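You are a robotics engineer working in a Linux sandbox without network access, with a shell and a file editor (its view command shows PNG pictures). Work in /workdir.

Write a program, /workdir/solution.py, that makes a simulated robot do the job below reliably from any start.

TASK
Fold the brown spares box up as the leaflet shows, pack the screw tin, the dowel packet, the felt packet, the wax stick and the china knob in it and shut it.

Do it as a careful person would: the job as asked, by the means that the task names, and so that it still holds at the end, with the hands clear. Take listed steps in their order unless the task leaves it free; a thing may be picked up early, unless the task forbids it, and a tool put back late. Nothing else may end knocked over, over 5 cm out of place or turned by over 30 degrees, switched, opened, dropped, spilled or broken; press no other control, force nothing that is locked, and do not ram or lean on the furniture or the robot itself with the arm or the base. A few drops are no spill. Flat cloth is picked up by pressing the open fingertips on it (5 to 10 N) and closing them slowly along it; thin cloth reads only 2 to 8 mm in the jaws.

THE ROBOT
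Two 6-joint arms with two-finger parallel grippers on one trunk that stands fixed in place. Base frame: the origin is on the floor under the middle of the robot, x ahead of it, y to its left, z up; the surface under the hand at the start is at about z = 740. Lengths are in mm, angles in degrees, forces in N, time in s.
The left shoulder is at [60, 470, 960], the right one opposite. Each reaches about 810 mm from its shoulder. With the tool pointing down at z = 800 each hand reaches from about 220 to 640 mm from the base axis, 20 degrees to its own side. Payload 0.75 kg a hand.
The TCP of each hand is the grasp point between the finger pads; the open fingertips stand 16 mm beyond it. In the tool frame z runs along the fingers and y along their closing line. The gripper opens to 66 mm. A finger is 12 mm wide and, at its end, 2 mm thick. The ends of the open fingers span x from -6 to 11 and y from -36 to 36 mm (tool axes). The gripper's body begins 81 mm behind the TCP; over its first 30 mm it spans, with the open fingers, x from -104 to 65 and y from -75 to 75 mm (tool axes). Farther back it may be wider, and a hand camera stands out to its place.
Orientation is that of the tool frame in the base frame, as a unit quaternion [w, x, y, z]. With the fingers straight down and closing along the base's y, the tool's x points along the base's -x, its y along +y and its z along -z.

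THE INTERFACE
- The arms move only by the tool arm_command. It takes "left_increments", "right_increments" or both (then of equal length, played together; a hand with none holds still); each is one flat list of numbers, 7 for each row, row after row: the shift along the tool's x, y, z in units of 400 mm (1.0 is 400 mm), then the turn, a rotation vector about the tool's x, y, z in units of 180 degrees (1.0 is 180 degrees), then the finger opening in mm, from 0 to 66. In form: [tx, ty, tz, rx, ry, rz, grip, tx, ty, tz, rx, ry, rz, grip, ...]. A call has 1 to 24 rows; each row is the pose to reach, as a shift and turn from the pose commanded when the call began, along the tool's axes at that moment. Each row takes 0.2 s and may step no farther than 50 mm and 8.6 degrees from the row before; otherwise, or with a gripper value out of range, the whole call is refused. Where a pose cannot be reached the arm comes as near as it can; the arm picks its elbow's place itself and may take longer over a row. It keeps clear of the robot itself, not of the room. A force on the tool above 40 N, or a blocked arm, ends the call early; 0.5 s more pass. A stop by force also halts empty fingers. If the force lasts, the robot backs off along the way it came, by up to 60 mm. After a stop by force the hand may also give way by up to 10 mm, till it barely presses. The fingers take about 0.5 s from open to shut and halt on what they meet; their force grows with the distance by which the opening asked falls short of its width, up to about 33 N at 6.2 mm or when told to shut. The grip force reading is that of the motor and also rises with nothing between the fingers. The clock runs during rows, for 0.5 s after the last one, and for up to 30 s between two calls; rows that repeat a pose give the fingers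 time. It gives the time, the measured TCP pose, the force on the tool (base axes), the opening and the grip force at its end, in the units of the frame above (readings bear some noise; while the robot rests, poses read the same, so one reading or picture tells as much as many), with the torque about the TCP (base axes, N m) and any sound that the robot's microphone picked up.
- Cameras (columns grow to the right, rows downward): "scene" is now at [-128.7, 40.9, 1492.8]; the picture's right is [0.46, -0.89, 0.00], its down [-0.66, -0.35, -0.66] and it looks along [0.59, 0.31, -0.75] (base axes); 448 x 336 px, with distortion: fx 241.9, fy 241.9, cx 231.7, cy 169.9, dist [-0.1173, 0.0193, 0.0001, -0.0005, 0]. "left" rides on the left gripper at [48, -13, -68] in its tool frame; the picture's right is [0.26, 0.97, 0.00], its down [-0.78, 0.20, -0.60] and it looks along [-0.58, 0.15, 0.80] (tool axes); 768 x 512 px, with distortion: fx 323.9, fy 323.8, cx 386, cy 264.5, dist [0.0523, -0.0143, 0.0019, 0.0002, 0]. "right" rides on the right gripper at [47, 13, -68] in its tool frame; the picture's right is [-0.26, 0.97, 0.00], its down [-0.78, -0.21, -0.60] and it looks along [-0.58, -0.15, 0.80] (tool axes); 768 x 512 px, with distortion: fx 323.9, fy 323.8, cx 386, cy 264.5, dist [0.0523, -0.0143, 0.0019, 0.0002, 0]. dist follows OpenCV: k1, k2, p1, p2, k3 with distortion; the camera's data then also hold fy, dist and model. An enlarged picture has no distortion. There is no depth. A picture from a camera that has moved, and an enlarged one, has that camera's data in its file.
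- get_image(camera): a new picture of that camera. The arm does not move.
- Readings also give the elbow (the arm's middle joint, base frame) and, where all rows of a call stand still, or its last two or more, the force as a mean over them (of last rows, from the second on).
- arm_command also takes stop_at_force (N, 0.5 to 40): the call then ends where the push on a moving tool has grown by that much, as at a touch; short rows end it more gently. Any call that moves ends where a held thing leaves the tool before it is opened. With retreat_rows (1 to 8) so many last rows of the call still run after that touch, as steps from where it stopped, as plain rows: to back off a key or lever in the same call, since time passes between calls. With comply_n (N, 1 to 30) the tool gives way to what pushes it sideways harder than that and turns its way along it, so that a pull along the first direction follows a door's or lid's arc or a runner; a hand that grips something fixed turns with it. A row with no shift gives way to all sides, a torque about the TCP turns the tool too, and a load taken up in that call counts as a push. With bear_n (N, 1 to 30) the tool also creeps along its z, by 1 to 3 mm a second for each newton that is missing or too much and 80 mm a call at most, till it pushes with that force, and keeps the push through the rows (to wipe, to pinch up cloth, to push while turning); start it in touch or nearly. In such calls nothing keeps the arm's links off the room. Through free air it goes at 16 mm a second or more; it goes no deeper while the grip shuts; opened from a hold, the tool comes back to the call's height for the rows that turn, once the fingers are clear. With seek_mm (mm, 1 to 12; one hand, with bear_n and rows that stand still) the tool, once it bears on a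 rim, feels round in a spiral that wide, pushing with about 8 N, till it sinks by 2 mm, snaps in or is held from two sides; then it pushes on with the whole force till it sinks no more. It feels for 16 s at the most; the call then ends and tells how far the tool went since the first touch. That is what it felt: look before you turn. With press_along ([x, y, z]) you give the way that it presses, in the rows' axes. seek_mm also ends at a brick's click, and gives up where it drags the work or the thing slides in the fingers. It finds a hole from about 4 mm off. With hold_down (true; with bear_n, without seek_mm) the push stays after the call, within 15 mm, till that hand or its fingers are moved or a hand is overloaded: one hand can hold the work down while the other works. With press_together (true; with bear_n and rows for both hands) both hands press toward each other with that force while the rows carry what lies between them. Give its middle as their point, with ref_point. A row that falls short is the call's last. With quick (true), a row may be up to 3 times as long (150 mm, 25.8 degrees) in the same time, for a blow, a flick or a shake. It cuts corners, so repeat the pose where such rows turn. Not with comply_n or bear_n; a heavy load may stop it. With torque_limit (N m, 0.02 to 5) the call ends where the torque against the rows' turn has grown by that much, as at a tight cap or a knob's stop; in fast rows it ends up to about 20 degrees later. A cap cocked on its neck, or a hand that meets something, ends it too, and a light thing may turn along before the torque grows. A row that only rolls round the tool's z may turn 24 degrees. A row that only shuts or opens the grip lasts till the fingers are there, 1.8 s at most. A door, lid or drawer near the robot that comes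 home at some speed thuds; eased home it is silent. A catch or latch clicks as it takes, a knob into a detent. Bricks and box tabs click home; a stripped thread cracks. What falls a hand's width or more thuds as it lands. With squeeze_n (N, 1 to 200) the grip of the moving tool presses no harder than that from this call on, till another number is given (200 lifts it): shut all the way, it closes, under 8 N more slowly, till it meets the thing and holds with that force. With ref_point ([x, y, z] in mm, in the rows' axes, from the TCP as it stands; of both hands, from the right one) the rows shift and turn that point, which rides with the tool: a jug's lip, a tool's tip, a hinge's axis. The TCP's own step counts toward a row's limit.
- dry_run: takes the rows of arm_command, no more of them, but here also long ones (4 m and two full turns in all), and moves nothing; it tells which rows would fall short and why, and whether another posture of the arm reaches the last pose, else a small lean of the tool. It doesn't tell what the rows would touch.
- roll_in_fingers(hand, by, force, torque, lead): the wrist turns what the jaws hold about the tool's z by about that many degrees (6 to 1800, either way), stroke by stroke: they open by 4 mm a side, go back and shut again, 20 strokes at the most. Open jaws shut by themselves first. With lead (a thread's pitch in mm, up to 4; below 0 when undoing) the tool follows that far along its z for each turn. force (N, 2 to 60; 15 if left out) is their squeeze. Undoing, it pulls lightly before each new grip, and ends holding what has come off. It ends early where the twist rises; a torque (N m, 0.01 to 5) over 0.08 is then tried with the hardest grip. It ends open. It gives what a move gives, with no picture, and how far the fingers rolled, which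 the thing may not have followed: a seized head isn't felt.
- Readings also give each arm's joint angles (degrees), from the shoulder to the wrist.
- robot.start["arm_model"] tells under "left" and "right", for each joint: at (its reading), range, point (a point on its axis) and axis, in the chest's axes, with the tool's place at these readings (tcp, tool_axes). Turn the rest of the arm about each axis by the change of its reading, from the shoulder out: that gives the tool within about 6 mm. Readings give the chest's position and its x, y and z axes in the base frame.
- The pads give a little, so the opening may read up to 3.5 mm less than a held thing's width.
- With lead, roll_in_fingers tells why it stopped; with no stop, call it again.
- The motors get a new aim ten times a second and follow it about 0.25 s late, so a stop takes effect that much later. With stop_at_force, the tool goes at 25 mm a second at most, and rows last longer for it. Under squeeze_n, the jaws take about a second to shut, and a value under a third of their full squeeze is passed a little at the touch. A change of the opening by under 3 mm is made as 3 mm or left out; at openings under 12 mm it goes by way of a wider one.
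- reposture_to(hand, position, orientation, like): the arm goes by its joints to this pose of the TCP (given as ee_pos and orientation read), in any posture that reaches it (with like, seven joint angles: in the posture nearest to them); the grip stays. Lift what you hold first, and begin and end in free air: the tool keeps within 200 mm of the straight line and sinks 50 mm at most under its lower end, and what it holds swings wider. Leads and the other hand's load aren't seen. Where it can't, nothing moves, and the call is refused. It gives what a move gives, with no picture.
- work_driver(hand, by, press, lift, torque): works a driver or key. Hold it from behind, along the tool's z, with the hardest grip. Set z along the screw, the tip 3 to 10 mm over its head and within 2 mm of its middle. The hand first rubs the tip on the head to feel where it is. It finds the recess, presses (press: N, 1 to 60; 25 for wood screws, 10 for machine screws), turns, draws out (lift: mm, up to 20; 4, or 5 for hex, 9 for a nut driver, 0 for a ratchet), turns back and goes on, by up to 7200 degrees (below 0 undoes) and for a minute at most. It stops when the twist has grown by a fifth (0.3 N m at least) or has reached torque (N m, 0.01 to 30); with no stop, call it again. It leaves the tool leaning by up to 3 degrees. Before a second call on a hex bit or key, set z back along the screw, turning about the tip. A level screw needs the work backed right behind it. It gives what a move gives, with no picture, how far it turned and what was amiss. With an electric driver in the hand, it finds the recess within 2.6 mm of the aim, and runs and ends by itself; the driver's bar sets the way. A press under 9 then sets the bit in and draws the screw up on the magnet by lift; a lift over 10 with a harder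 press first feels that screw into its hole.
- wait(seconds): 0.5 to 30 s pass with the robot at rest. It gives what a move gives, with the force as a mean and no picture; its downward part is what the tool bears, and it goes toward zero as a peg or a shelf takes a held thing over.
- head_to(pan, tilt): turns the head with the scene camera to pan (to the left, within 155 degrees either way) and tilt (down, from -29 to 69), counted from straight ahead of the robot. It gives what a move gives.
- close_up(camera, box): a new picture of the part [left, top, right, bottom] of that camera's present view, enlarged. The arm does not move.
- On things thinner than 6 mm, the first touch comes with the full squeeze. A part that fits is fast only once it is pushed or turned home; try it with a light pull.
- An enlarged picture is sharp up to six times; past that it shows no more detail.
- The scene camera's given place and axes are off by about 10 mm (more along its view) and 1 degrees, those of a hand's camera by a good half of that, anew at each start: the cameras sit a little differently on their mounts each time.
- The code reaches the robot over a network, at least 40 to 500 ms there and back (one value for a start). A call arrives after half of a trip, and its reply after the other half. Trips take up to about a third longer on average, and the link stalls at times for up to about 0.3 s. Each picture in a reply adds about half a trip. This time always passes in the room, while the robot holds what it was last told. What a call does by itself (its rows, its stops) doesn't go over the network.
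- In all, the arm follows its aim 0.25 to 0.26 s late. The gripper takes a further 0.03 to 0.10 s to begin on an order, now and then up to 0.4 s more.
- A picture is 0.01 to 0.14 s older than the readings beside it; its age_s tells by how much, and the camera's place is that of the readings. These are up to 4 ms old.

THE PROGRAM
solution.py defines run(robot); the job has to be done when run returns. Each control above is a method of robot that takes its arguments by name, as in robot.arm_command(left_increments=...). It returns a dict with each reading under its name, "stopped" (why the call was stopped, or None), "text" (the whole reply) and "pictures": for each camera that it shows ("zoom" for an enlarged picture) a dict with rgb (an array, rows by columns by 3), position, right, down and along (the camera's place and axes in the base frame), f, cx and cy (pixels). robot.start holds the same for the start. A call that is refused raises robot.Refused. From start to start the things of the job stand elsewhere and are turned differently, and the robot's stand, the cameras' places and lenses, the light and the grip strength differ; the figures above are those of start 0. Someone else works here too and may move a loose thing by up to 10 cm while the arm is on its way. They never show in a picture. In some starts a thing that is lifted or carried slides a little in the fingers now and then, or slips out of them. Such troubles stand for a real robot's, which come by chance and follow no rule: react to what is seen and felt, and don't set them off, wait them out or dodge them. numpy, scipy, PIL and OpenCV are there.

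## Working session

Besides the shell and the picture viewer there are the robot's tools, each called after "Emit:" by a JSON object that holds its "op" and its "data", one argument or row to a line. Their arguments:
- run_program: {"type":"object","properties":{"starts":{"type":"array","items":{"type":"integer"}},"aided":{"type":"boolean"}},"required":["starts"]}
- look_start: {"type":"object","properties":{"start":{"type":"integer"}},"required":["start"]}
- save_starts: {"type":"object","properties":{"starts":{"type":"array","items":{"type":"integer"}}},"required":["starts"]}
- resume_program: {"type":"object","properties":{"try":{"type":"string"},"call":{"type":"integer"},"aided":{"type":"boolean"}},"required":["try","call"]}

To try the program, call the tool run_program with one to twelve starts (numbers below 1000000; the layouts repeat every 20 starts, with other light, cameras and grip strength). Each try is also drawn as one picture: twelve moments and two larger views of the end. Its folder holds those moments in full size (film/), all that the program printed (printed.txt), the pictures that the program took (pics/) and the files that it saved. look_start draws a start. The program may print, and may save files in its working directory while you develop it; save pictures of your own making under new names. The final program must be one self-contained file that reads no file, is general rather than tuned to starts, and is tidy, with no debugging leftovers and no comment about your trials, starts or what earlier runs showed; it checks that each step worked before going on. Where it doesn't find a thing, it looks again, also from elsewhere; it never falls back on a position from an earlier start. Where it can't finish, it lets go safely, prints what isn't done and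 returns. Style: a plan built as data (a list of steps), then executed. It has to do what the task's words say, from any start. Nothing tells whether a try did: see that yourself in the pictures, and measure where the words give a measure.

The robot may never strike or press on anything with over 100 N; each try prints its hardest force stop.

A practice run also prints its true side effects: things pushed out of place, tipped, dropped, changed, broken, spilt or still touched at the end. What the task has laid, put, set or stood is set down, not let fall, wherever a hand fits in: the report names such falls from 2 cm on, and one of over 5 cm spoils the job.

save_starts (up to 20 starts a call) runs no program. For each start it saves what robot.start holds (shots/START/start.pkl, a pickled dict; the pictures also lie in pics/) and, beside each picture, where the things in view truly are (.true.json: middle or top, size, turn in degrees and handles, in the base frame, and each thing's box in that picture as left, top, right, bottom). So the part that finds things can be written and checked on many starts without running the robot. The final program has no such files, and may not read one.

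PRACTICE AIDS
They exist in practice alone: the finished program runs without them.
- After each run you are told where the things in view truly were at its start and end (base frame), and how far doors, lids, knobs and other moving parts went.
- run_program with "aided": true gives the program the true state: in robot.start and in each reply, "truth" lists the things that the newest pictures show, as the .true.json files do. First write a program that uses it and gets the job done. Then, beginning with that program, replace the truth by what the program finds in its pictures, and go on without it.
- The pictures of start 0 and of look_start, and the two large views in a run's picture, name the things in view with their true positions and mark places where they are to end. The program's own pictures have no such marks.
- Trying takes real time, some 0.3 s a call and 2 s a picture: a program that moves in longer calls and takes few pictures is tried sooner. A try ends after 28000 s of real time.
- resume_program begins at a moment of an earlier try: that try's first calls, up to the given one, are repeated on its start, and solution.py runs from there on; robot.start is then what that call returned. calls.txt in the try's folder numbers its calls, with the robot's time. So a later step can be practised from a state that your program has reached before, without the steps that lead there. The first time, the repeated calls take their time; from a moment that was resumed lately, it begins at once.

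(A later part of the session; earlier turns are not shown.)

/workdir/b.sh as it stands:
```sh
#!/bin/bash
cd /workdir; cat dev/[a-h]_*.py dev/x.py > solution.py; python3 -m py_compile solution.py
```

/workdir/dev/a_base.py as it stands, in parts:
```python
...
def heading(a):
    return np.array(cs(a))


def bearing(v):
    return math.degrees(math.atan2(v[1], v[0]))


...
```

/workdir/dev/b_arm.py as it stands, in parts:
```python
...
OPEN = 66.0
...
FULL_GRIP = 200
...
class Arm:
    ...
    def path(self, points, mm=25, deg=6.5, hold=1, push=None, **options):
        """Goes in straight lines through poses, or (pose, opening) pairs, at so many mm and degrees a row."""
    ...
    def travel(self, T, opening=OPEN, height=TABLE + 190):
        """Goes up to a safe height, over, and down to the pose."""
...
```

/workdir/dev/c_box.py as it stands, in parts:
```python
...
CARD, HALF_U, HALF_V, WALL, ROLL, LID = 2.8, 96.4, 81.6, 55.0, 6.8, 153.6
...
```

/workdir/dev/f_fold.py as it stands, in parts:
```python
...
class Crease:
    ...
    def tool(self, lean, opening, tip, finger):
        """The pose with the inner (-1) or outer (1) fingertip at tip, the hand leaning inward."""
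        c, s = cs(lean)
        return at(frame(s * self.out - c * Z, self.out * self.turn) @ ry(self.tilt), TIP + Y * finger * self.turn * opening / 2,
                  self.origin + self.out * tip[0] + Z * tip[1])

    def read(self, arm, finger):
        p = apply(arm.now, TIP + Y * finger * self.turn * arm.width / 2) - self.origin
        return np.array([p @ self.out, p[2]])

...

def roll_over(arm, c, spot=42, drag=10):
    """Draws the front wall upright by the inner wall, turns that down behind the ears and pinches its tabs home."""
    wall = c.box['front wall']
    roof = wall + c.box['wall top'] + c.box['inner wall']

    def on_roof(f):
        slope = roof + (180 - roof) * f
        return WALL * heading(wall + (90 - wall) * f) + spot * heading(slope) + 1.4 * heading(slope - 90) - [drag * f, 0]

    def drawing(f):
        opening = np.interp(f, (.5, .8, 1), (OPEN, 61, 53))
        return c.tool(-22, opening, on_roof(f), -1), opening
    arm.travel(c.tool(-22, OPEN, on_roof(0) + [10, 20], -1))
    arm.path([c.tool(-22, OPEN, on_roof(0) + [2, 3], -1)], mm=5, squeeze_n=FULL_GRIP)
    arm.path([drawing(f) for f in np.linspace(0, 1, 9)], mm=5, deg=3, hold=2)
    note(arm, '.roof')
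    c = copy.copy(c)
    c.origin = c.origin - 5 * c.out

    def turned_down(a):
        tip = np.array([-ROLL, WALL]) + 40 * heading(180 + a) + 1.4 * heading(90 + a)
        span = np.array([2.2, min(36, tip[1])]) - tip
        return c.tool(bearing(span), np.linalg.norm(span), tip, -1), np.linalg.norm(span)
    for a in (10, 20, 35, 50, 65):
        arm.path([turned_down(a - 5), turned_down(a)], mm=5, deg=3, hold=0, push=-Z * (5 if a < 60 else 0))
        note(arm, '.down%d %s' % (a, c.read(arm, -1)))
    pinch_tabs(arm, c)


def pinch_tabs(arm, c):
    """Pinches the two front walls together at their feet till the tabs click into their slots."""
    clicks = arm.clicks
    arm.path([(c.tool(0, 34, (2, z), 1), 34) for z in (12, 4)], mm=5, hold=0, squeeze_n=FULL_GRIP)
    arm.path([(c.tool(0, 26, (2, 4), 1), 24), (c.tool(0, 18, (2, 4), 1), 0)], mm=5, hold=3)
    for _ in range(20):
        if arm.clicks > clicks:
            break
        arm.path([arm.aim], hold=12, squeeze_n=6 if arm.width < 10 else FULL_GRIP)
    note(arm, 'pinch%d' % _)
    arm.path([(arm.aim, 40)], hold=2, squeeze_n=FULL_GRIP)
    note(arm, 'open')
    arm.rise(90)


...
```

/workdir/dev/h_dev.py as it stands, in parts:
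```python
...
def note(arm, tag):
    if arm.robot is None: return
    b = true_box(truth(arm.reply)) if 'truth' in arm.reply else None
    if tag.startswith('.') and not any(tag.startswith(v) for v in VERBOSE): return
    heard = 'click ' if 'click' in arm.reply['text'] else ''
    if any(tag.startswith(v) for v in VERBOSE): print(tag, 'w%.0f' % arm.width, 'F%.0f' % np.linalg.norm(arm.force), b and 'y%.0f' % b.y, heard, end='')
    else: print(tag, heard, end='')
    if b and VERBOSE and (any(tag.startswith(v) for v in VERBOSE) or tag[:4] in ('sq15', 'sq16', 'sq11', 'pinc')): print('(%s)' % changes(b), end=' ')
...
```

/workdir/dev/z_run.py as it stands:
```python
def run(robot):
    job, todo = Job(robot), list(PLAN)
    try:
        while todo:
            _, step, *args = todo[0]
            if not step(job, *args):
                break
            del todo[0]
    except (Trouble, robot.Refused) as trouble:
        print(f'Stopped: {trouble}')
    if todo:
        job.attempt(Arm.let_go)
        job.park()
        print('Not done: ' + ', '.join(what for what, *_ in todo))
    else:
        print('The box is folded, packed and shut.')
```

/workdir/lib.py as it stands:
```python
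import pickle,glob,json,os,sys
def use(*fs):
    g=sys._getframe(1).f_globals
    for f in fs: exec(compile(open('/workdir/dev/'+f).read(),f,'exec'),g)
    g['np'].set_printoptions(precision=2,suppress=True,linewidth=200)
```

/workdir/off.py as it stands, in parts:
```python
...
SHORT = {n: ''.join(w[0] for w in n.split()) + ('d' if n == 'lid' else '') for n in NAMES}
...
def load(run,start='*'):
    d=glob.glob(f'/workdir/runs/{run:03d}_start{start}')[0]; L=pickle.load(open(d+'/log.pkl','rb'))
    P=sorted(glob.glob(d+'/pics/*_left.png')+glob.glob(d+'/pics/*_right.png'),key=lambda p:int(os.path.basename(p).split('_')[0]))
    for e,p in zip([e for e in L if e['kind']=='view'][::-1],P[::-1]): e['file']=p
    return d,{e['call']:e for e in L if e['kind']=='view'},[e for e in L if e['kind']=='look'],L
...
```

Emit:
{"op": "run_program", "data": {
  "starts": [213,204,208],
  "aided": true
}}

```text
start 213: the program ran to its end; ended at 1723 s after 1181 calls; force stops 4, the hardest at 49 N; side effects: none; picture: runs/106_start213/film.png
truly, at the start (base frame, mm): brown spares box middle [463.0, 362.0, 741.0], turned 0.0 degrees; screw tin middle [513.0, -65.0, 753.0], turned 176.0 degrees; brown spares box inside top [463.0, 364.0, 743.0], turned 0.0 degrees; dowel packet middle [495.0, 29.0, 753.0], turned -178.0 degrees; felt packet middle [429.0, -57.0, 752.0], turned 168.0 degrees; wax stick middle [379.0, 37.0, 752.0], turned 171.0 degrees; china knob middle [351.0, -53.0, 756.0], turned 176.0 degrees; brown spares box front wall middle [464.0, 253.0, 741.0], turned to -0.0 degrees (shut 90.0, open 0.0); brown spares box left front ear middle [340.0, 253.0, 741.0], turned to -0.0 degrees (shut 90.0, open 0.0); brown spares box wall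 top middle [464.0, 222.0, 741.0], turned to -0.0 degrees (shut 90.0, open 0.0); brown spares box left side middle [339.0, 361.0, 741.0], turned to 0.0 degrees (shut 90.0, open 0.0); brown spares box inner wall middle [465.0, 191.0, 741.0], turned to -0.0 degrees (shut 90.0, open 0.0); flat grey tray middle [434.0, -13.0, 745.0], turned 176.0 degrees; brown spares box right front ear middle [588.0, 255.0, 741.0], turned to -0.0 degrees (shut 90.0, open 0.0); brown spares box left back ear middle [339.0, 469.0, 741.0], turned to 0.0 degrees (shut 90.0, open 0.0); brown spares box back wall middle [463.0, 471.0, 741.0], turned to -0.0 degrees (shut 90.0, open 0.0)
truly, at the end (base frame, mm): brown spares box middle [450.0, 468.0, 742.0], turned 0.0 degrees; screw tin middle [513.0, -65.0, 753.0], turned 176.0 degrees; brown spares box inside top [450.0, 470.0, 743.0], turned 0.0 degrees; dowel packet middle [495.0, 29.0, 753.0], turned -178.0 degrees; felt packet middle [429.0, -57.0, 752.0], turned 168.0 degrees; wax stick middle [379.0, 37.0, 752.0], turned 171.0 degrees; china knob middle [351.0, -53.0, 756.0], turned 176.0 degrees; brown spares box inner wall middle [450.0, 376.0, 795.0], turned to 60.9 degrees (shut 90.0, open 0.0); brown spares box wall top middle [450.0, 349.0, 785.0], turned to 57.3 degrees (shut 90.0, open 0.0); brown spares box front wall middle [450.0, 367.0, 762.0], turned to 46.3 degrees (shut 90.0, open 0.0); brown spares box right front ear middle [517.0, 389.0, 769.0], turned to 87.3 degrees (shut 90.0, open 0.0); brown spares box left front ear middle [382.0, 388.0, 770.0], turned to 86.2 degrees (shut 90.0, open 0.0); brown spares box right side middle [546.0, 468.0, 769.0], turned to 90.4 degrees (shut 90.0, open 0.0); brown spares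 box left side middle [352.0, 468.0, 769.0], turned to 87.4 degrees (shut 90.0, open 0.0); brown spares box right back ear middle [517.0, 552.0, 769.0], turned to 79.0 degrees (shut 90.0, open 0.0); brown spares box left back ear middle [381.0, 549.0, 770.0], turned to 84.2 degrees (shut 90.0, open 0.0)
truly, parts that move: brown spares box front wall turns from 90 (shut) to 0 (open) degrees: -0 at the start, -0.1 to 106.2 on the way, 46.3 at the end; brown spares box left front ear turns from 90 (shut) to 0 (open) degrees: -0 at the start, -40.8 to 147.8 on the way, 86.2 at the end; brown spares box wall top turns from 90 (shut) to 0 (open) degrees: -0 at the start, -0 to 153.8 on the way, 57.3 at the end; brown spares box left side turns from 90 (shut) to 0 (open) degrees: 0 at the start, 0 to 150.1 on the way, 87.4 at the end; brown spares box inner wall turns from 90 (shut) to 0 (open) degrees: -0 at the start, -3 to 118.4 on the way, 60.9 at the end; brown spares box right front ear turns from 90 (shut) to 0 (open) degrees: -0 at the start, -46.7 to 148.1 on the way, 87.3 at the end; brown spares box left back ear turns from 90 (shut) to 0 (open) degrees: 0 at the start, -40.8 to 147.1 on the way, 84.2 at the end; brown spares box back wall turns from 90 (shut) to 0 (open) degrees: -0 at the start, -4.8 to 0.1 on the way, 0 at the end
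lbe=87| 
4@463 ear142 >lfe=-4 rbe=57 B-48-12-12| >ls=80 lfe=-15| ear149 >rs=81 rbe=81| 
5@550 ear142 >lfe=80| 
6@585 ear136 >rs=85 rfe=80| 
7@621 L >wt=12 B-1+8-1| Backing off from squeeze: stopped in row 2 (left hand): the force on the tool passed its limit at 40 N (the readings are from after the stop); the commanded pose is now the measured one
>wt=18 B+1+9-0| sq67 >wt=20| >| sq70 >wt=34| sq122 >wt=67| sq150 >wt=89| 
8@833 L >fw=22 B-1+9-0| >| sq76 >lfe=86 fw=36 wt=81 B-3+10-1| sq114 >ls=69 rs=74 lfe=100 rbe=76 fw=56 wt=73 B+1+16-1| 
9@956 sq95 >ls=83 lfe=93 rfe=86 rbe=80| sq94 >ls=83 lfe=89| 
10@1011 sq95 >rs=91 rfe=91| 
11@1039 .roof w52 F3 y418 (ls=89 rs=90 lfe=100 rfe=89 lbe=84 rbe=79 fw=75 wt=98) .down10 [-47.2  53.7] w51 F18 y418 (wt=91 iw=16) .down20 [-48.3  50.2] w50 F25 y418 (ls=92 lfe=103 rfe=93 fw=78 wt=83 iw=28) .down35 [-45.9  46.1] w47 F28 y417 (rfe=89 wt=58 iw=61) .down50 [-40.6  41.4] w41 F34 y414 (lfe=100 fw=84 wt=28 iw=96) .down65 [-34.3  38.6] w37 F32 y408 (fw=88 wt=8 iw=118) Backing off from roll_over: stopped in row 4 (left hand): the force on the tool passed its limit at 45 N (the readings are from after the stop); the commanded pose is now the measured one
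>ls=89 rs=92 fw=59 wt=90 iw=27 B+9+9+1 ERR wt:90/56 iw:27/60| .roof w53 F4 y437 (lfe=88 fw=62 wt=55 iw=64) .down10 [-48.4  53.7] w52 F19 y437 (fw=65 wt=36 iw=83) .down20 [-49.4  52.5] w51 F29 y437 (lfe=93 rfe=95 fw=67 wt=23 iw=96) Backing off from roll_over: stopped in row 4 (left hand): the force on the tool passed its limit at 44 N (the readings are from after the stop); the commanded pose is now the measured one
>ls=86 rs=92 fw=57 iw=15 B+1+25-0 ERR wt:90/44 iw:15/61| .roof w55 F1 y463 (ls=87 lfe=86 rfe=88 fw=60 wt=38 iw=77) .down10 [-49.9  48.2] w54 F12 y463 (ls=90 wt=35 iw=85) .down20 [-48.6  40.6] w51 F11 y463 (wt=25 iw=94) .down35 [-46.2  33.4] w50 F11 y463 (wt=23 iw=97) .down50 [-45.4  32.8] w50 F23 y462 () .down65 [-36.3  29.6] w50 F19 y457 (wt=29 iw=90) pinch19 (ls=87 fw=38 wt=51 iw=44) open >ls=93 rs=84 lbe=44 fw=49 iw=-1 B+24+26+6 q0.21 ERR ls:93/87 rs:84/89 lbe:44/84 wt:90/41 iw:-1/47 xy23,-8| >ls=85 rs=91 lbe=84 fw=93 iw=53 B+1+33+0 q0.60 ERR fw:93/46 wt:90/41 iw:53/47| press Backing off from pinch_again: stopped in row 6 (left hand): the force on the tool passed its limit at 49 N (the readings are from after the stop); the commanded pose is now the measured one
>ls=87 rs=92 fw=46 iw=81 B+1-10-0 q0.63 ERR wt:90/57 iw:81/61| FAILED roll the front wall over the ears

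start 204: the program ran to its end; ended at 1838 s after 1186 calls; force stops 0; side effects: none; picture: runs/106_start204/film.png
truly, at the start (base frame, mm): brown spares box middle [479.0, 398.0, 741.0], turned -7.0 degrees; screw tin middle [487.0, -39.0, 753.0], turned 176.0 degrees; brown spares box inside top [479.0, 400.0, 743.0], turned -7.0 degrees; dowel packet middle [469.0, 54.0, 753.0], turned -178.0 degrees; felt packet middle [403.0, -32.0, 752.0], turned 168.0 degrees; wax stick middle [353.0, 62.0, 752.0], turned 171.0 degrees; china knob middle [325.0, -28.0, 756.0], turned 176.0 degrees; flat grey tray middle [408.0, 12.0, 745.0], turned 176.0 degrees; brown spares box left side middle [355.0, 413.0, 741.0], turned to 0.0 degrees (shut 90.0, open 0.0); brown spares box left front ear middle [342.0, 306.0, 741.0], turned to -0.0 degrees (shut 90.0, open 0.0); brown spares box front wall middle [465.0, 289.0, 741.0], turned to -0.0 degrees (shut 90.0, open 0.0); brown spares box wall top middle [461.0, 259.0, 741.0], turned to -0.0 degrees (shut 90.0, open 0.0); brown spares box left back ear middle [369.0, 520.0, 741.0], turned to 0.0 degrees (shut 90.0, open 0.0); brown spares box inner wall middle [458.0, 229.0, 741.0], turned to -0.0 degrees (shut 90.0, open 0.0); brown spares box back wall middle [492.0, 506.0, 741.0], turned to -0.0 degrees (shut 90.0, open 0.0); brown spares box right side middle [602.0, 383.0, 741.0], turned to 0.0 degrees (shut 90.0, open 0.0)
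truly, at the end (base frame, mm): brown spares box middle [437.0, 461.0, 742.0], turned 0.0 degrees; screw tin middle [487.0, -39.0, 753.0], turned 176.0 degrees; brown spares box inside top [437.0, 462.0, 743.0], turned 0.0 degrees; dowel packet middle [469.0, 54.0, 753.0], turned -178.0 degrees; felt packet middle [403.0, -32.0, 752.0], turned 168.0 degrees; wax stick middle [353.0, 62.0, 752.0], turned 171.0 degrees; china knob middle [325.0, -28.0, 756.0], turned 176.0 degrees; brown spares box wall top middle [436.0, 382.0, 796.0], turned to 94.8 degrees (shut 90.0, open 0.0); brown spares box front wall middle [436.0, 379.0, 769.0], turned to 89.5 degrees (shut 90.0, open 0.0); brown spares box inner wall middle [436.0, 386.0, 769.0], turned to 84.4 degrees (shut 90.0, open 0.0); brown spares box left side middle [340.0, 461.0, 769.0], turned to 89.8 degrees (shut 90.0, open 0.0); brown spares box right side middle [533.0, 460.0, 769.0], turned to 90.0 degrees (shut 90.0, open 0.0); brown spares box left back ear middle [369.0, 544.0, 769.0], turned to 81.5 degrees (shut 90.0, open 0.0); brown spares box right back ear middle [505.0, 543.0, 769.0], turned to 80.2 degrees (shut 90.0, open 0.0); brown spares box back wall middle [437.0, 570.0, 742.0], turned to -0.1 degrees (shut 90.0, open 0.0); brown spares box lid middle [438.0, 674.0, 741.0], turned to 0.1 degrees (shut 90.0, open 0.0)
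truly, parts that move: brown spares box left side turns from 90 (shut) to 0 (open) degrees: 0 at the start, 0 to 147.1 on the way, 89.8 at the end; brown spares box left front ear turns from 90 (shut) to 0 (open) degrees: -0 at the start, -28.3 to 154.2 on the way, 89.6 at the end; brown spares box front wall turns from 90 (shut) to 0 (open) degrees: -0 at the start, -0.4 to 117.6 on the way, 89.5 at the end; brown spares box wall top turns from 90 (shut) to 0 (open) degrees: -0 at the start, -0 to 147.7 on the way, 94.8 at the end; brown spares box left back ear turns from 90 (shut) to 0 (open) degrees: 0 at the start, -28.2 to 143.3 on the way, 81.5 at the end; brown spares box inner wall turns from 90 (shut) to 0 (open) degrees: -0 at the start, -3.3 to 109.2 on the way, 84.4 at the end; brown spares box back wall turns from 90 (shut) to 0 (open) degrees: -0 at the start, -0.4 to 0.2 on the way, -0.1 at the end; brown spares box right side turns from 90 (shut) to 0 (open) degrees: 0 at the start, 0 to 152 on the way, 90 at the end

0@0 
1@1 calibrated 0.97 
2@56 L >ls=22 B+9-0+0| sq77 >ls=39| [t0 m14]sq122 >ls=71| >| sq152 >ls=82 lfe=-11 lbe=-11 B+12-0+0| [t0 m14]L >ls=86 rs=5 B-10+1-1| L >rs=21 B-18+2-1| [t5 m25]sq76 >rs=34 B-11+1-0| [t5 m25]sq121 >rs=72| >| [t5 m25]sq162 >rs=90 rfe=-17 rbe=-18 B-18+0-0| 
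3@408 ear147 >ls=75 lbe=84| 
4@444 ear146 >rs=85 rbe=83| 
5@480 ear136 >lfe=82| 
6@515 ear142 >rfe=81| 
7@550 L >wt=0| L >wt=11 B-1+12-1| >| sq58 >wt=20 B-3+9-1| sq70 >ls=78 wt=29 B-2+10-0| sq83 >wt=40 B-2+12-1| >| sq121 >wt=66| sq149 >wt=86| 
8@828 L >fw=1 B+2+47+0| >| L >fw=13 B-1+12-0| sq64 >fw=24| sq79 >lfe=86 fw=36 wt=78 B-2+16-1| >lfe=82| sq114 >lfe=88 rfe=85 fw=51 wt=75 B-2+20-1| sq119 >ls=68 rs=74 lfe=73 rbe=75 fw=65 wt=69 B-1+10-1| 
9@1070 sq94 >ls=82 lfe=90 rfe=92 rbe=82| sq94 >ls=82| 
10@1125 sq95 >rs=91 lfe=102 B-9+1-0| 
11@1154 .roof w53 F3 y447 (ls=88 rs=90 lfe=101 rfe=90 lbe=82 rbe=80 fw=84 wt=90) .down10 [-45.4  49.2] w51 F14 y448 (ls=92 wt=93 iw=12) .down20 [-45.1  47. ] w48 F21 y447 (wt=89 iw=19) .down35 [-41.6  38. ] w43 F16 y447 (lfe=98 fw=87 wt=70 iw=54) .down50 [-34.4  24.2] w36 F4 y445 (lfe=90 wt=97 iw=43) .down65 [-25.9  20.6] w26 F6 y446 (iw=57) pinch1 click (fw=90 wt=80 iw=100) open >ls=90 lfe=90 fw=90 wt=90 iw=90 B-0+9+0 q0.69 ERR wt:90/81| press 
12@1186

start 208: the program ran to its end; ended at 1563 s after 1025 calls; force stops 0; side effects: none; picture: runs/106_start208/film.png
truly, at the start (base frame, mm): brown spares box middle [398.0, 423.0, 741.0], turned -24.0 degrees; screw tin middle [463.0, 124.0, 753.0], turned -100.0 degrees; brown spares box inside top [399.0, 424.0, 743.0], turned -24.0 degrees; dowel packet middle [368.0, 116.0, 753.0], turned -94.0 degrees; felt packet middle [446.0, 41.0, 752.0], turned -108.0 degrees; wax stick middle [348.0, 2.0, 752.0], turned -105.0 degrees; china knob middle [434.0, -36.0, 756.0], turned -100.0 degrees; flat grey tray middle [403.0, 51.0, 745.0], turned -100.0 degrees; brown spares box back wall middle [443.0, 522.0, 741.0], turned to -0.0 degrees (shut 90.0, open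 0.0); brown spares box left side middle [285.0, 473.0, 741.0], turned to 0.0 degrees (shut 90.0, open 0.0); brown spares box left back ear middle [329.0, 572.0, 741.0], turned to 0.0 degrees (shut 90.0, open 0.0); brown spares box front wall middle [353.0, 323.0, 741.0], turned to -0.0 degrees (shut 90.0, open 0.0); brown spares box right side middle [511.0, 372.0, 741.0], turned to 0.0 degrees (shut 90.0, open 0.0); brown spares box left front ear middle [241.0, 375.0, 741.0], turned to -0.0 degrees (shut 90.0, open 0.0); brown spares box wall top middle [341.0, 295.0, 741.0], turned to -0.0 degrees (shut 90.0, open 0.0); brown spares box right back ear middle [555.0, 470.0, 741.0], turned to 0.0 degrees (shut 90.0, open 0.0)
truly, at the end (base frame, mm): brown spares box middle [393.0, 466.0, 742.0], turned 0.0 degrees; screw tin middle [463.0, 124.0, 753.0], turned -100.0 degrees; brown spares box inside top [393.0, 468.0, 743.0], turned 0.0 degrees; dowel packet middle [368.0, 116.0, 753.0], turned -94.0 degrees; felt packet middle [446.0, 41.0, 752.0], turned -108.0 degrees; wax stick middle [348.0, 2.0, 752.0], turned -105.0 degrees; china knob middle [434.0, -36.0, 756.0], turned -100.0 degrees; brown spares box wall top middle [394.0, 388.0, 796.0], turned to 94.7 degrees (shut 90.0, open 0.0); brown spares box front wall middle [394.0, 385.0, 769.0], turned to 89.5 degrees (shut 90.0, open 0.0); brown spares box inner wall middle [394.0, 392.0, 769.0], turned to 84.5 degrees (shut 90.0, open 0.0); brown spares box left side middle [297.0, 466.0, 769.0], turned to 89.8 degrees (shut 90.0, open 0.0); brown spares box right side middle [490.0, 466.0, 769.0], turned to 90.0 degrees (shut 90.0, open 0.0); brown spares box left back ear middle [326.0, 549.0, 769.0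], turned to 80.9 degrees (shut 90.0, open 0.0); brown spares box right back ear middle [461.0, 549.0, 769.0], turned to 82.2 degrees (shut 90.0, open 0.0); brown spares box back wall middle [393.0, 576.0, 742.0], turned to -0.1 degrees (shut 90.0, open 0.0); brown spares box lid middle [393.0, 680.0, 741.0], turned to 0.1 degrees (shut 90.0, open 0.0)
truly, parts that move: brown spares box back wall turns from 90 (shut) to 0 (open) degrees: -0 at the start, -0.2 to 0.2 on the way, -0.1 at the end; brown spares box left side turns from 90 (shut) to 0 (open) degrees: 0 at the start, 0 to 147.4 on the way, 89.8 at the end; brown spares box left back ear turns from 90 (shut) to 0 (open) degrees: 0 at the start, -29.6 to 142.5 on the way, 80.9 at the end; brown spares box front wall turns from 90 (shut) to 0 (open) degrees: -0 at the start, -0.1 to 111.6 on the way, 89.5 at the end; brown spares box right side turns from 90 (shut) to 0 (open) degrees: 0 at the start, 0 to 150.6 on the way, 90 at the end; brown spares box left front ear turns from 90 (shut) to 0 (open) degrees: -0 at the start, -29.6 to 153.5 on the way, 89.6 at the end; brown spares box wall top turns from 90 (shut) to 0 (open) degrees: -0 at the start, -0 to 151.6 on the way, 94.7 at the end; brown spares box right back ear turns from 90 (shut) to 0 (open) degrees: 0 at the start, -36.4 to 144.5 on the way, 82.2 at the end

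0@0 
1@1 calibrated 0.95 
2@61 L >rs=19 B-10+5-1| sq73 >rs=33 B-17+9-1| sq122 >rs=72| >| [t10 m25]sq162 >rs=87 rfe=-8 rbe=-9 B-21+2-1| [t10 m21]sq164 >rs=90 rfe=-16 rbe=-16 B-17+0-1| >| [t0 m14]L >ls=22| sq77 >ls=37 B+17+2+2| sq122 >ls=68| sq153 >ls=82 lfe=-12 lbe=-12 B+10+1+1| >| 
3@430 ear144 >ls=76 lbe=82| 
4@465 ear147 >rs=83 rbe=84| 
5@500 ear136 >lfe=79| 
6@535 ear142 >rfe=81| 
7@570 L >wt=10 B-0+8-1| sq57 >wt=20| sq70 >wt=32| sq89 >wt=46| sq122 >wt=67| sq150 >wt=88| 
8@760 L >fw=20 B-0+10-1| [t0 m10]>| sq73 >fw=27 B-2+9-1| sq83 >ls=79 lfe=96 fw=45 wt=75| sq115 >ls=69 rs=73 lfe=90 rfe=89 fw=58 B-1+9-1| 
9@909 sq94 >ls=82 wt=72| sq94 >ls=82| 
10@964 sq94 >ls=86 rs=91| 
11@992 .roof w53 F3 y456 (ls=89 rs=90 lfe=104 rfe=89 lbe=81 rbe=82 fw=81 wt=95 iw=3) .down10 [-47.7  50. ] w51 F14 y456 (wt=92 iw=13) .down20 [-47.6  48.7] w50 F26 y456 (ls=92 wt=88 iw=20) .down35 [-44.8  39.7] w45 F22 y456 (fw=86 wt=51 iw=71) .down50 [-34.5  24.2] w36 F2 y454 (lfe=90 wt=88 iw=55) .down65 [-24.7  20.5] w26 F4 y453 (fw=89 wt=96 iw=59) pinch2 click (wt=80 iw=100) open >ls=90 fw=90 wt=90 iw=90| press 
12@1025
```

```bash
cd /workdir; cat > t35.py <<'E'
from off import *
for r,s in [(106,213),(106,204),(106,208)]+[(101,s) for s in (135,121,30,32,123,155,141,150)]:
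    d,V,K,L=load(r,s); out='%3d'%s; last=None
    for e in L:
        if e['kind']=='look': last=e
        if e['kind']=='step' and e['i'] in (3,7,9,11):
            t,b=last['true']['angles'],last['est']['angles']
            out+=' |%d '%e['i']+' '.join('%s %.0f/%.0f'%(SHORT[n],b[n],t[n]) for n in (('left side','right side')+(('left front ear','right front ear') if e['i']>7 else ())+(('front wall',) if e['i']>9 else ())))
    print(out)
E
python3 t35.py
```

```text
213 |3 ls 87/86 rs 91/90 |7 ls 78/78 rs 85/84 |9 ls 69/70 rs 74/72 lfe 100/86 rfe 81/86 |11 ls 87/87 rs 91/90 lfe 86/86 rfe 91/88 fw 55/56
204 |3 ls 85/85 rs 90/89 |7 ls 78/77 rs 83/82 |9 ls 68/69 rs 74/72 lfe 73/90 rfe 87/91 |11 ls 85/86 rs 91/90 lfe 102/90 rfe 94/90 fw 64/65
208 |3 ls 81/81 rs 90/88 |7 ls 77/76 rs 84/83 |9 ls 69/68 rs 73/72 lfe 90/86 rfe 89/87 |11 ls 86/86 rs 91/90 lfe 87/86 rfe 90/88 fw 58/60
135 |3 ls 86/86 rs 91/89 |7 ls 82/82 rs 87/86 |9 ls 74/71 rs 72/73 lfe 50/86 rfe 92/87 |11 ls 88/89 rs 92/91 lfe 96/87 rfe 92/89 fw 56/56
121 |3 ls 85/85 rs 90/89 |7 ls 77/77 rs 83/82 |9 ls 66/69 rs 75/72 lfe 101/88 rfe 85/89 |11 ls 86/86 rs 90/90 lfe 90/88 rfe 91/89 fw 59/60
 30 |3 ls 89/88 rs 91/89 |7 ls 82/83 rs 84/83 |9 ls 71/71 rs 73/72 lfe 109/90 rfe 92/90 |11 ls 91/89 rs 91/90 lfe 92/89 rfe 94/90 fw 63/64
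 32 |3 ls 88/88 rs 89/88 |7 ls 83/83 rs 79/78 |9 ls 72/72 rs 72/71 lfe 101/87 rfe 85/88 |11 ls 86/90 rs 90/89 lfe 94/88 rfe 92/88 fw 60/60
123 |3 ls 89/88 rs 88/87 |7 ls 86/86 rs 79/78 |9 ls 73/71 rs 70/70 lfe 75/91 rfe 95/92 |11 ls 91/89 rs 89/88 lfe 94/91 rfe 96/92 fw 66/67
155 |3 ls 86/86 rs 90/88 |7 ls 77/77 rs 84/83 |9 ls 71/70 rs 73/72 lfe 93/88 rfe 93/88 |11 ls 87/87 rs 91/90 lfe 85/88 rfe 92/89 fw 58/58
141 |3 ls 87/86 rs 89/88 |7 ls 78/78 rs 83/82 |9 ls 72/70 rs 70/71 lfe 73/88 rfe 93/88 |11 ls 88/87 rs 90/89 lfe 89/88 rfe 88/88 fw 62/62
150 |3 ls 83/83 rs 89/88 |7 ls 77/76 rs 83/82 |9 ls 67/68 rs 73/71 lfe 104/85 rfe 88/87 |11 ls 86/85 rs 90/89 lfe 94/86 rfe 89/87 fw 62/62
```

```bash
cd /workdir; cp dev/f_fold.py old/f_fold_106.py; python3 - <<'E'
s=open('dev/f_fold.py').read()
i,j=s.index('def roll_over'),s.index('def pinch_tabs')
s=s[:i]+'''def roll_over(arm, c, spot=42, flat=162, clamp=15, ahead=12):
    """Draws the front wall up by the inner wall, turns that down behind the ears and pinches its tabs home.

    Rubbing over the ears would drag them in. So the inner wall comes straight down and pins them, and the box with them;
    only then the outer finger pushes the front wall upright, and on till the box must have moved with it.
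    """
    wall = c.box['front wall']
    roof = wall + c.box['wall top'] + c.box['inner wall']

    def on_roof(f):
        slope = roof + (flat - roof) * f
        return WALL * heading(wall + (84 - wall) * f) + spot * heading(slope) + 1.4 * heading(slope - 90) - [8 * f, 0]

    def turned_down(a, outer=0, inner=0):
        tip = np.array([inner - ROLL, WALL]) + 40 * heading(180 + a) + 1.4 * heading(90 + a)
        span = np.array([outer + 2.2, min(36, tip[1])]) - tip
        return c.tool(bearing(span), np.linalg.norm(span), tip, -1), np.linalg.norm(span)
    arm.travel(c.tool(-22, OPEN, on_roof(0) + [10, 20], -1))
    arm.path([c.tool(-22, OPEN, on_roof(0) + [2, 3], -1)], mm=5, squeeze_n=FULL_GRIP)
    arm.path([c.tool(-22, OPEN, on_roof(f), -1) for f in np.linspace(0, 1, 9)], mm=5, deg=3, hold=2)
    note(arm, '.roof')
    arm.path([turned_down(0, 12, 5)], mm=4, deg=3, hold=0)
    note(arm, '.roof0')
    arm.path([turned_down(clamp, 12, 6)], mm=4, deg=3, hold=1, push=-Z * 5)
    note(arm, '.roof1')
    c = copy.copy(c)
    c.origin = c.origin - ahead * c.out
    arm.path([turned_down(clamp + 5)], mm=3, deg=3, hold=1, push=-Z * 5)
    note(arm, '.roof2')
    for a in (35, 50, 65):
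        arm.path([turned_down(a - 5), turned_down(a)], mm=5, deg=3, hold=0, push=-Z * (5 if a < 60 else 0))
        note(arm, '.down%d %s' % (a, c.read(arm, -1)))
    pinch_tabs(arm, c)


'''+s[j:]
open('dev/f_fold.py','w').write(s)
E
cat > dev/x.py <<'E'
RESUME=('106_start213',11); STOP=12; VERBOSE=['.roof','.down']; MAXLOOK=1
E
./b.sh
```

```text
(no output)
```

Emit:
{"op": "resume_program", "data": {
  "try": "106_start213",
  "call": 1039,
  "aided": true
}}

```text
start 213: the program ran to its end; ended at 1627 s after 77 calls; force stops 2, the hardest at 43 N; side effects: none; picture: runs/107_start213/film.png
truly, at the start (base frame, mm): brown spares box middle [463.0, 362.0, 741.0], turned 0.0 degrees; screw tin middle [513.0, -65.0, 753.0], turned 176.0 degrees; brown spares box inside top [463.0, 364.0, 743.0], turned 0.0 degrees; dowel packet middle [495.0, 29.0, 753.0], turned -178.0 degrees; felt packet middle [429.0, -57.0, 752.0], turned 168.0 degrees; wax stick middle [379.0, 37.0, 752.0], turned 171.0 degrees; china knob middle [351.0, -53.0, 756.0], turned 176.0 degrees; brown spares box front wall middle [464.0, 253.0, 741.0], turned to -0.0 degrees (shut 90.0, open 0.0); brown spares box left front ear middle [340.0, 253.0, 741.0], turned to -0.0 degrees (shut 90.0, open 0.0); brown spares box wall top middle [464.0, 222.0, 741.0], turned to -0.0 degrees (shut 90.0, open 0.0); brown spares box left side middle [339.0, 361.0, 741.0], turned to 0.0 degrees (shut 90.0, open 0.0); brown spares box inner wall middle [465.0, 191.0, 741.0], turned to -0.0 degrees (shut 90.0, open 0.0); flat grey tray middle [434.0, -13.0, 745.0], turned 176.0 degrees; brown spares box right front ear middle [588.0, 255.0, 741.0], turned to -0.0 degrees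 (shut 90.0, open 0.0); brown spares box left back ear middle [339.0, 469.0, 741.0], turned to 0.0 degrees (shut 90.0, open 0.0); brown spares box back wall middle [463.0, 471.0, 741.0], turned to -0.0 degrees (shut 90.0, open 0.0)
truly, at the end (base frame, mm): brown spares box middle [438.0, 451.0, 742.0], turned 0.0 degrees; screw tin middle [513.0, -65.0, 753.0], turned 176.0 degrees; brown spares box inside top [438.0, 453.0, 743.0], turned 0.0 degrees; dowel packet middle [495.0, 29.0, 753.0], turned -178.0 degrees; felt packet middle [429.0, -57.0, 752.0], turned 168.0 degrees; wax stick middle [379.0, 37.0, 752.0], turned 171.0 degrees; china knob middle [351.0, -53.0, 756.0], turned 176.0 degrees; brown spares box inner wall middle [438.0, 358.0, 800.0], turned to 48.4 degrees (shut 90.0, open 0.0); brown spares box wall top middle [438.0, 333.0, 785.0], turned to 59.1 degrees (shut 90.0, open 0.0); brown spares box front wall middle [438.0, 350.0, 762.0], turned to 47.1 degrees (shut 90.0, open 0.0); brown spares box left front ear middle [369.0, 370.0, 771.0], turned to 85.1 degrees (shut 90.0, open 0.0); brown spares box right side middle [535.0, 451.0, 769.0], turned to 89.7 degrees (shut 90.0, open 0.0); brown spares box left side middle [340.0, 451.0, 769.0], turned to 86.8 degrees (shut 90.0, open 0.0); brown spares box right back ear middle [506.0, 535.0, 769.0], turned to 79.0 degrees (shut 90.0, open 0.0); brown spares box left back ear middle [369.0, 532.0, 771.0], turned to 84.2 degrees (shut 90.0, open 0.0); box leaflet middle [750.0, 187.0, 873.0], turned -94.0 degrees
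truly, parts that move: brown spares box front wall turns from 90 (shut) to 0 (open) degrees: -0 at the start, -0.1 to 106.2 on the way, 47.1 at the end; brown spares box left front ear turns from 90 (shut) to 0 (open) degrees: -0 at the start, -40.8 to 147.8 on the way, 85.1 at the end; brown spares box wall top turns from 90 (shut) to 0 (open) degrees: -0 at the start, -0 to 153.8 on the way, 59.1 at the end; brown spares box left side turns from 90 (shut) to 0 (open) degrees: 0 at the start, 0 to 150.1 on the way, 86.8 at the end; brown spares box inner wall turns from 90 (shut) to 0 (open) degrees: -0 at the start, -3 to 86.1 on the way, 48.4 at the end; brown spares box right front ear turns from 90 (shut) to 0 (open) degrees: -0 at the start, -46.7 to 148.1 on the way, 86.7 at the end; brown spares box left back ear turns from 90 (shut) to 0 (open) degrees: 0 at the start, -40.8 to 147.1 on the way, 84.2 at the end; brown spares box back wall turns from 90 (shut) to 0 (open) degrees: -0 at the start, -4.8 to 0.1 on the way, 0.1 at the end

11@1039 .roof w65 F4 y416 (fw=66 wt=94) .roof0 w60 F13 y416 (ls=90 lfe=89 wt=99 iw=8) .roof1 w56 F28 y416 (lfe=92 rfe=92 wt=76 iw=38) .roof2 w50 F19 y418 (lfe=102 rfe=103 fw=73 wt=68 iw=48) Backing off from roll_over: stopped in row 4 (left hand): the force on the tool passed its limit at 43 N (the readings are from after the stop); the commanded pose is now the measured one
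>ls=87 rs=92 lfe=90 fw=58 wt=90 iw=18 B+1+17+0 ERR wt:90/69 iw:18/42| .roof w66 F5 y427 (ls=87 lfe=86 rfe=88 fw=59 iw=42) .roof0 w60 F2 y431 () .roof1 w55 F3 y430 () .roof2 w52 F5 y450 (wt=49 iw=69) .down35 [-45.3  24.5] w49 F5 y451 (ls=90 lfe=90 rfe=92 fw=63 wt=34 iw=86) .down50 [-43.2  24.1] w49 F10 y449 () .down65 [-38.2  23.8] w49 F10 y444 () pinch19 (lfe=88 rfe=88 fw=58 wt=40 iw=80) open RAISED stop
FAILED roll the front wall over the ears
```

```bash
cd /workdir && ls && ls old dev && diff old/f_fold_106.py dev/f_fold.py; cat dev/x.py; cat bf.py b.sh
```

```text
__pycache__
b.sh
bf.py
calls.sh
dev
flat.pkl
flat2.pkl
geo.py
lib.py
mont.py
off.py
old
pics
rect.py
rect2.py
runs
shots
solution.py
start0
t1.py
t10.py
t11.py
t12.py
t13.py
t14.py
t15.py
t16.py
t17.py
t18.py
t19.py
t2.py
t20.py
t21.py
t22.py
t23.py
t24.py
t25.py
t26.py
t27.py
t28.py
t29.py
t3.py
t30.py
t31.py
t32.py
t33.py
t34.py
t35.py
t4.py
t5.py
t6.py
t7.py
t8.py
t9.py
tab.py
v
zm.sh
dev:
a_base.py
aid.py
arm.py
b_arm.py
base.py
box.py
c_box.py
d_see.py
e1.py
e_track.py
e_zparts.py
f_fold.py
f_zpack.py
fold.py
g_job.py
h_dev.py
kin.py
vis.py
x.py
z_run.py

old:
aid.py
arm.py
base.py
box.py
d_see_088.py
dev_096
e1.py
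e_track_088.py
f_fold_101.py
f_fold_106.py
final_a.py
final_b.py
fold.py
kin.py
vis.py
177,178c177,182
< def roll_over(arm, c, spot=42, drag=10):
<     """Draws the front wall upright by the inner wall, turns that down behind the ears and pinches its tabs home."""
---
> def roll_over(arm, c, spot=42, flat=162, clamp=15, ahead=12):
>     """Draws the front wall up by the inner wall, turns that down behind the ears and pinches its tabs home.
> 
>     Rubbing over the ears would drag them in. So the inner wall comes straight down and pins them, and the box with them;
>     only then the outer finger pushes the front wall upright, and on till the box must have moved with it.
>     """
183,184c187,188
<         slope = roof + (180 - roof) * f
<         return WALL * heading(wall + (90 - wall) * f) + spot * heading(slope) + 1.4 * heading(slope - 90) - [drag * f, 0]
---
>         slope = roof + (flat - roof) * f
>         return WALL * heading(wall + (84 - wall) * f) + spot * heading(slope) + 1.4 * heading(slope - 90) - [8 * f, 0]
186,188c190,193
<     def drawing(f):
<         opening = np.interp(f, (.5, .8, 1), (OPEN, 61, 53))
<         return c.tool(-22, opening, on_roof(f), -1), opening
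---
>     def turned_down(a, outer=0, inner=0):
>         tip = np.array([inner - ROLL, WALL]) + 40 * heading(180 + a) + 1.4 * heading(90 + a)
>         span = np.array([outer + 2.2, min(36, tip[1])]) - tip
>         return c.tool(bearing(span), np.linalg.norm(span), tip, -1), np.linalg.norm(span)
191c196
<     arm.path([drawing(f) for f in np.linspace(0, 1, 9)], mm=5, deg=3, hold=2)
---
>     arm.path([c.tool(-22, OPEN, on_roof(f), -1) for f in np.linspace(0, 1, 9)], mm=5, deg=3, hold=2)
192a198,201
>     arm.path([turned_down(0, 12, 5)], mm=4, deg=3, hold=0)
>     note(arm, '.roof0')
>     arm.path([turned_down(clamp, 12, 6)], mm=4, deg=3, hold=1, push=-Z * 5)
>     note(arm, '.roof1')
194,200c203,206
<     c.origin = c.origin - 5 * c.out
< 
<     def turned_down(a):
<         tip = np.array([-ROLL, WALL]) + 40 * heading(180 + a) + 1.4 * heading(90 + a)
<         span = np.array([2.2, min(36, tip[1])]) - tip
<         return c.tool(bearing(span), np.linalg.norm(span), tip, -1), np.linalg.norm(span)
<     for a in (10, 20, 35, 50, 65):
---
>     c.origin = c.origin - ahead * c.out
>     arm.path([turned_down(clamp + 5)], mm=3, deg=3, hold=1, push=-Z * 5)
>     note(arm, '.roof2')
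>     for a in (35, 50, 65):
RESUME=('106_start213',11); STOP=12; VERBOSE=['.roof','.down']; MAXLOOK=1
import glob,re
s=''.join(open(p).read().rstrip('\n')+'\n\n\n' for p in sorted(glob.glob('/workdir/dev/[a-g]_*.py'))+['/workdir/dev/z_run.py'])
s=re.sub(r'^ *(note|seen|seen_part|stance)\(.*\n','',s,flags=re.M)
s=re.sub(r'\n{4,}','\n\n\n',s).rstrip('\n')+'\n'
open('/workdir/solution.py','w').write(s); compile(s,'s','exec')
print(len(s.splitlines()),'lines; longest',max(map(len,s.splitlines())))
#!/bin/bash
cd /workdir; cat dev/[a-h]_*.py dev/x.py > solution.py; python3 -m py_compile solution.py
```

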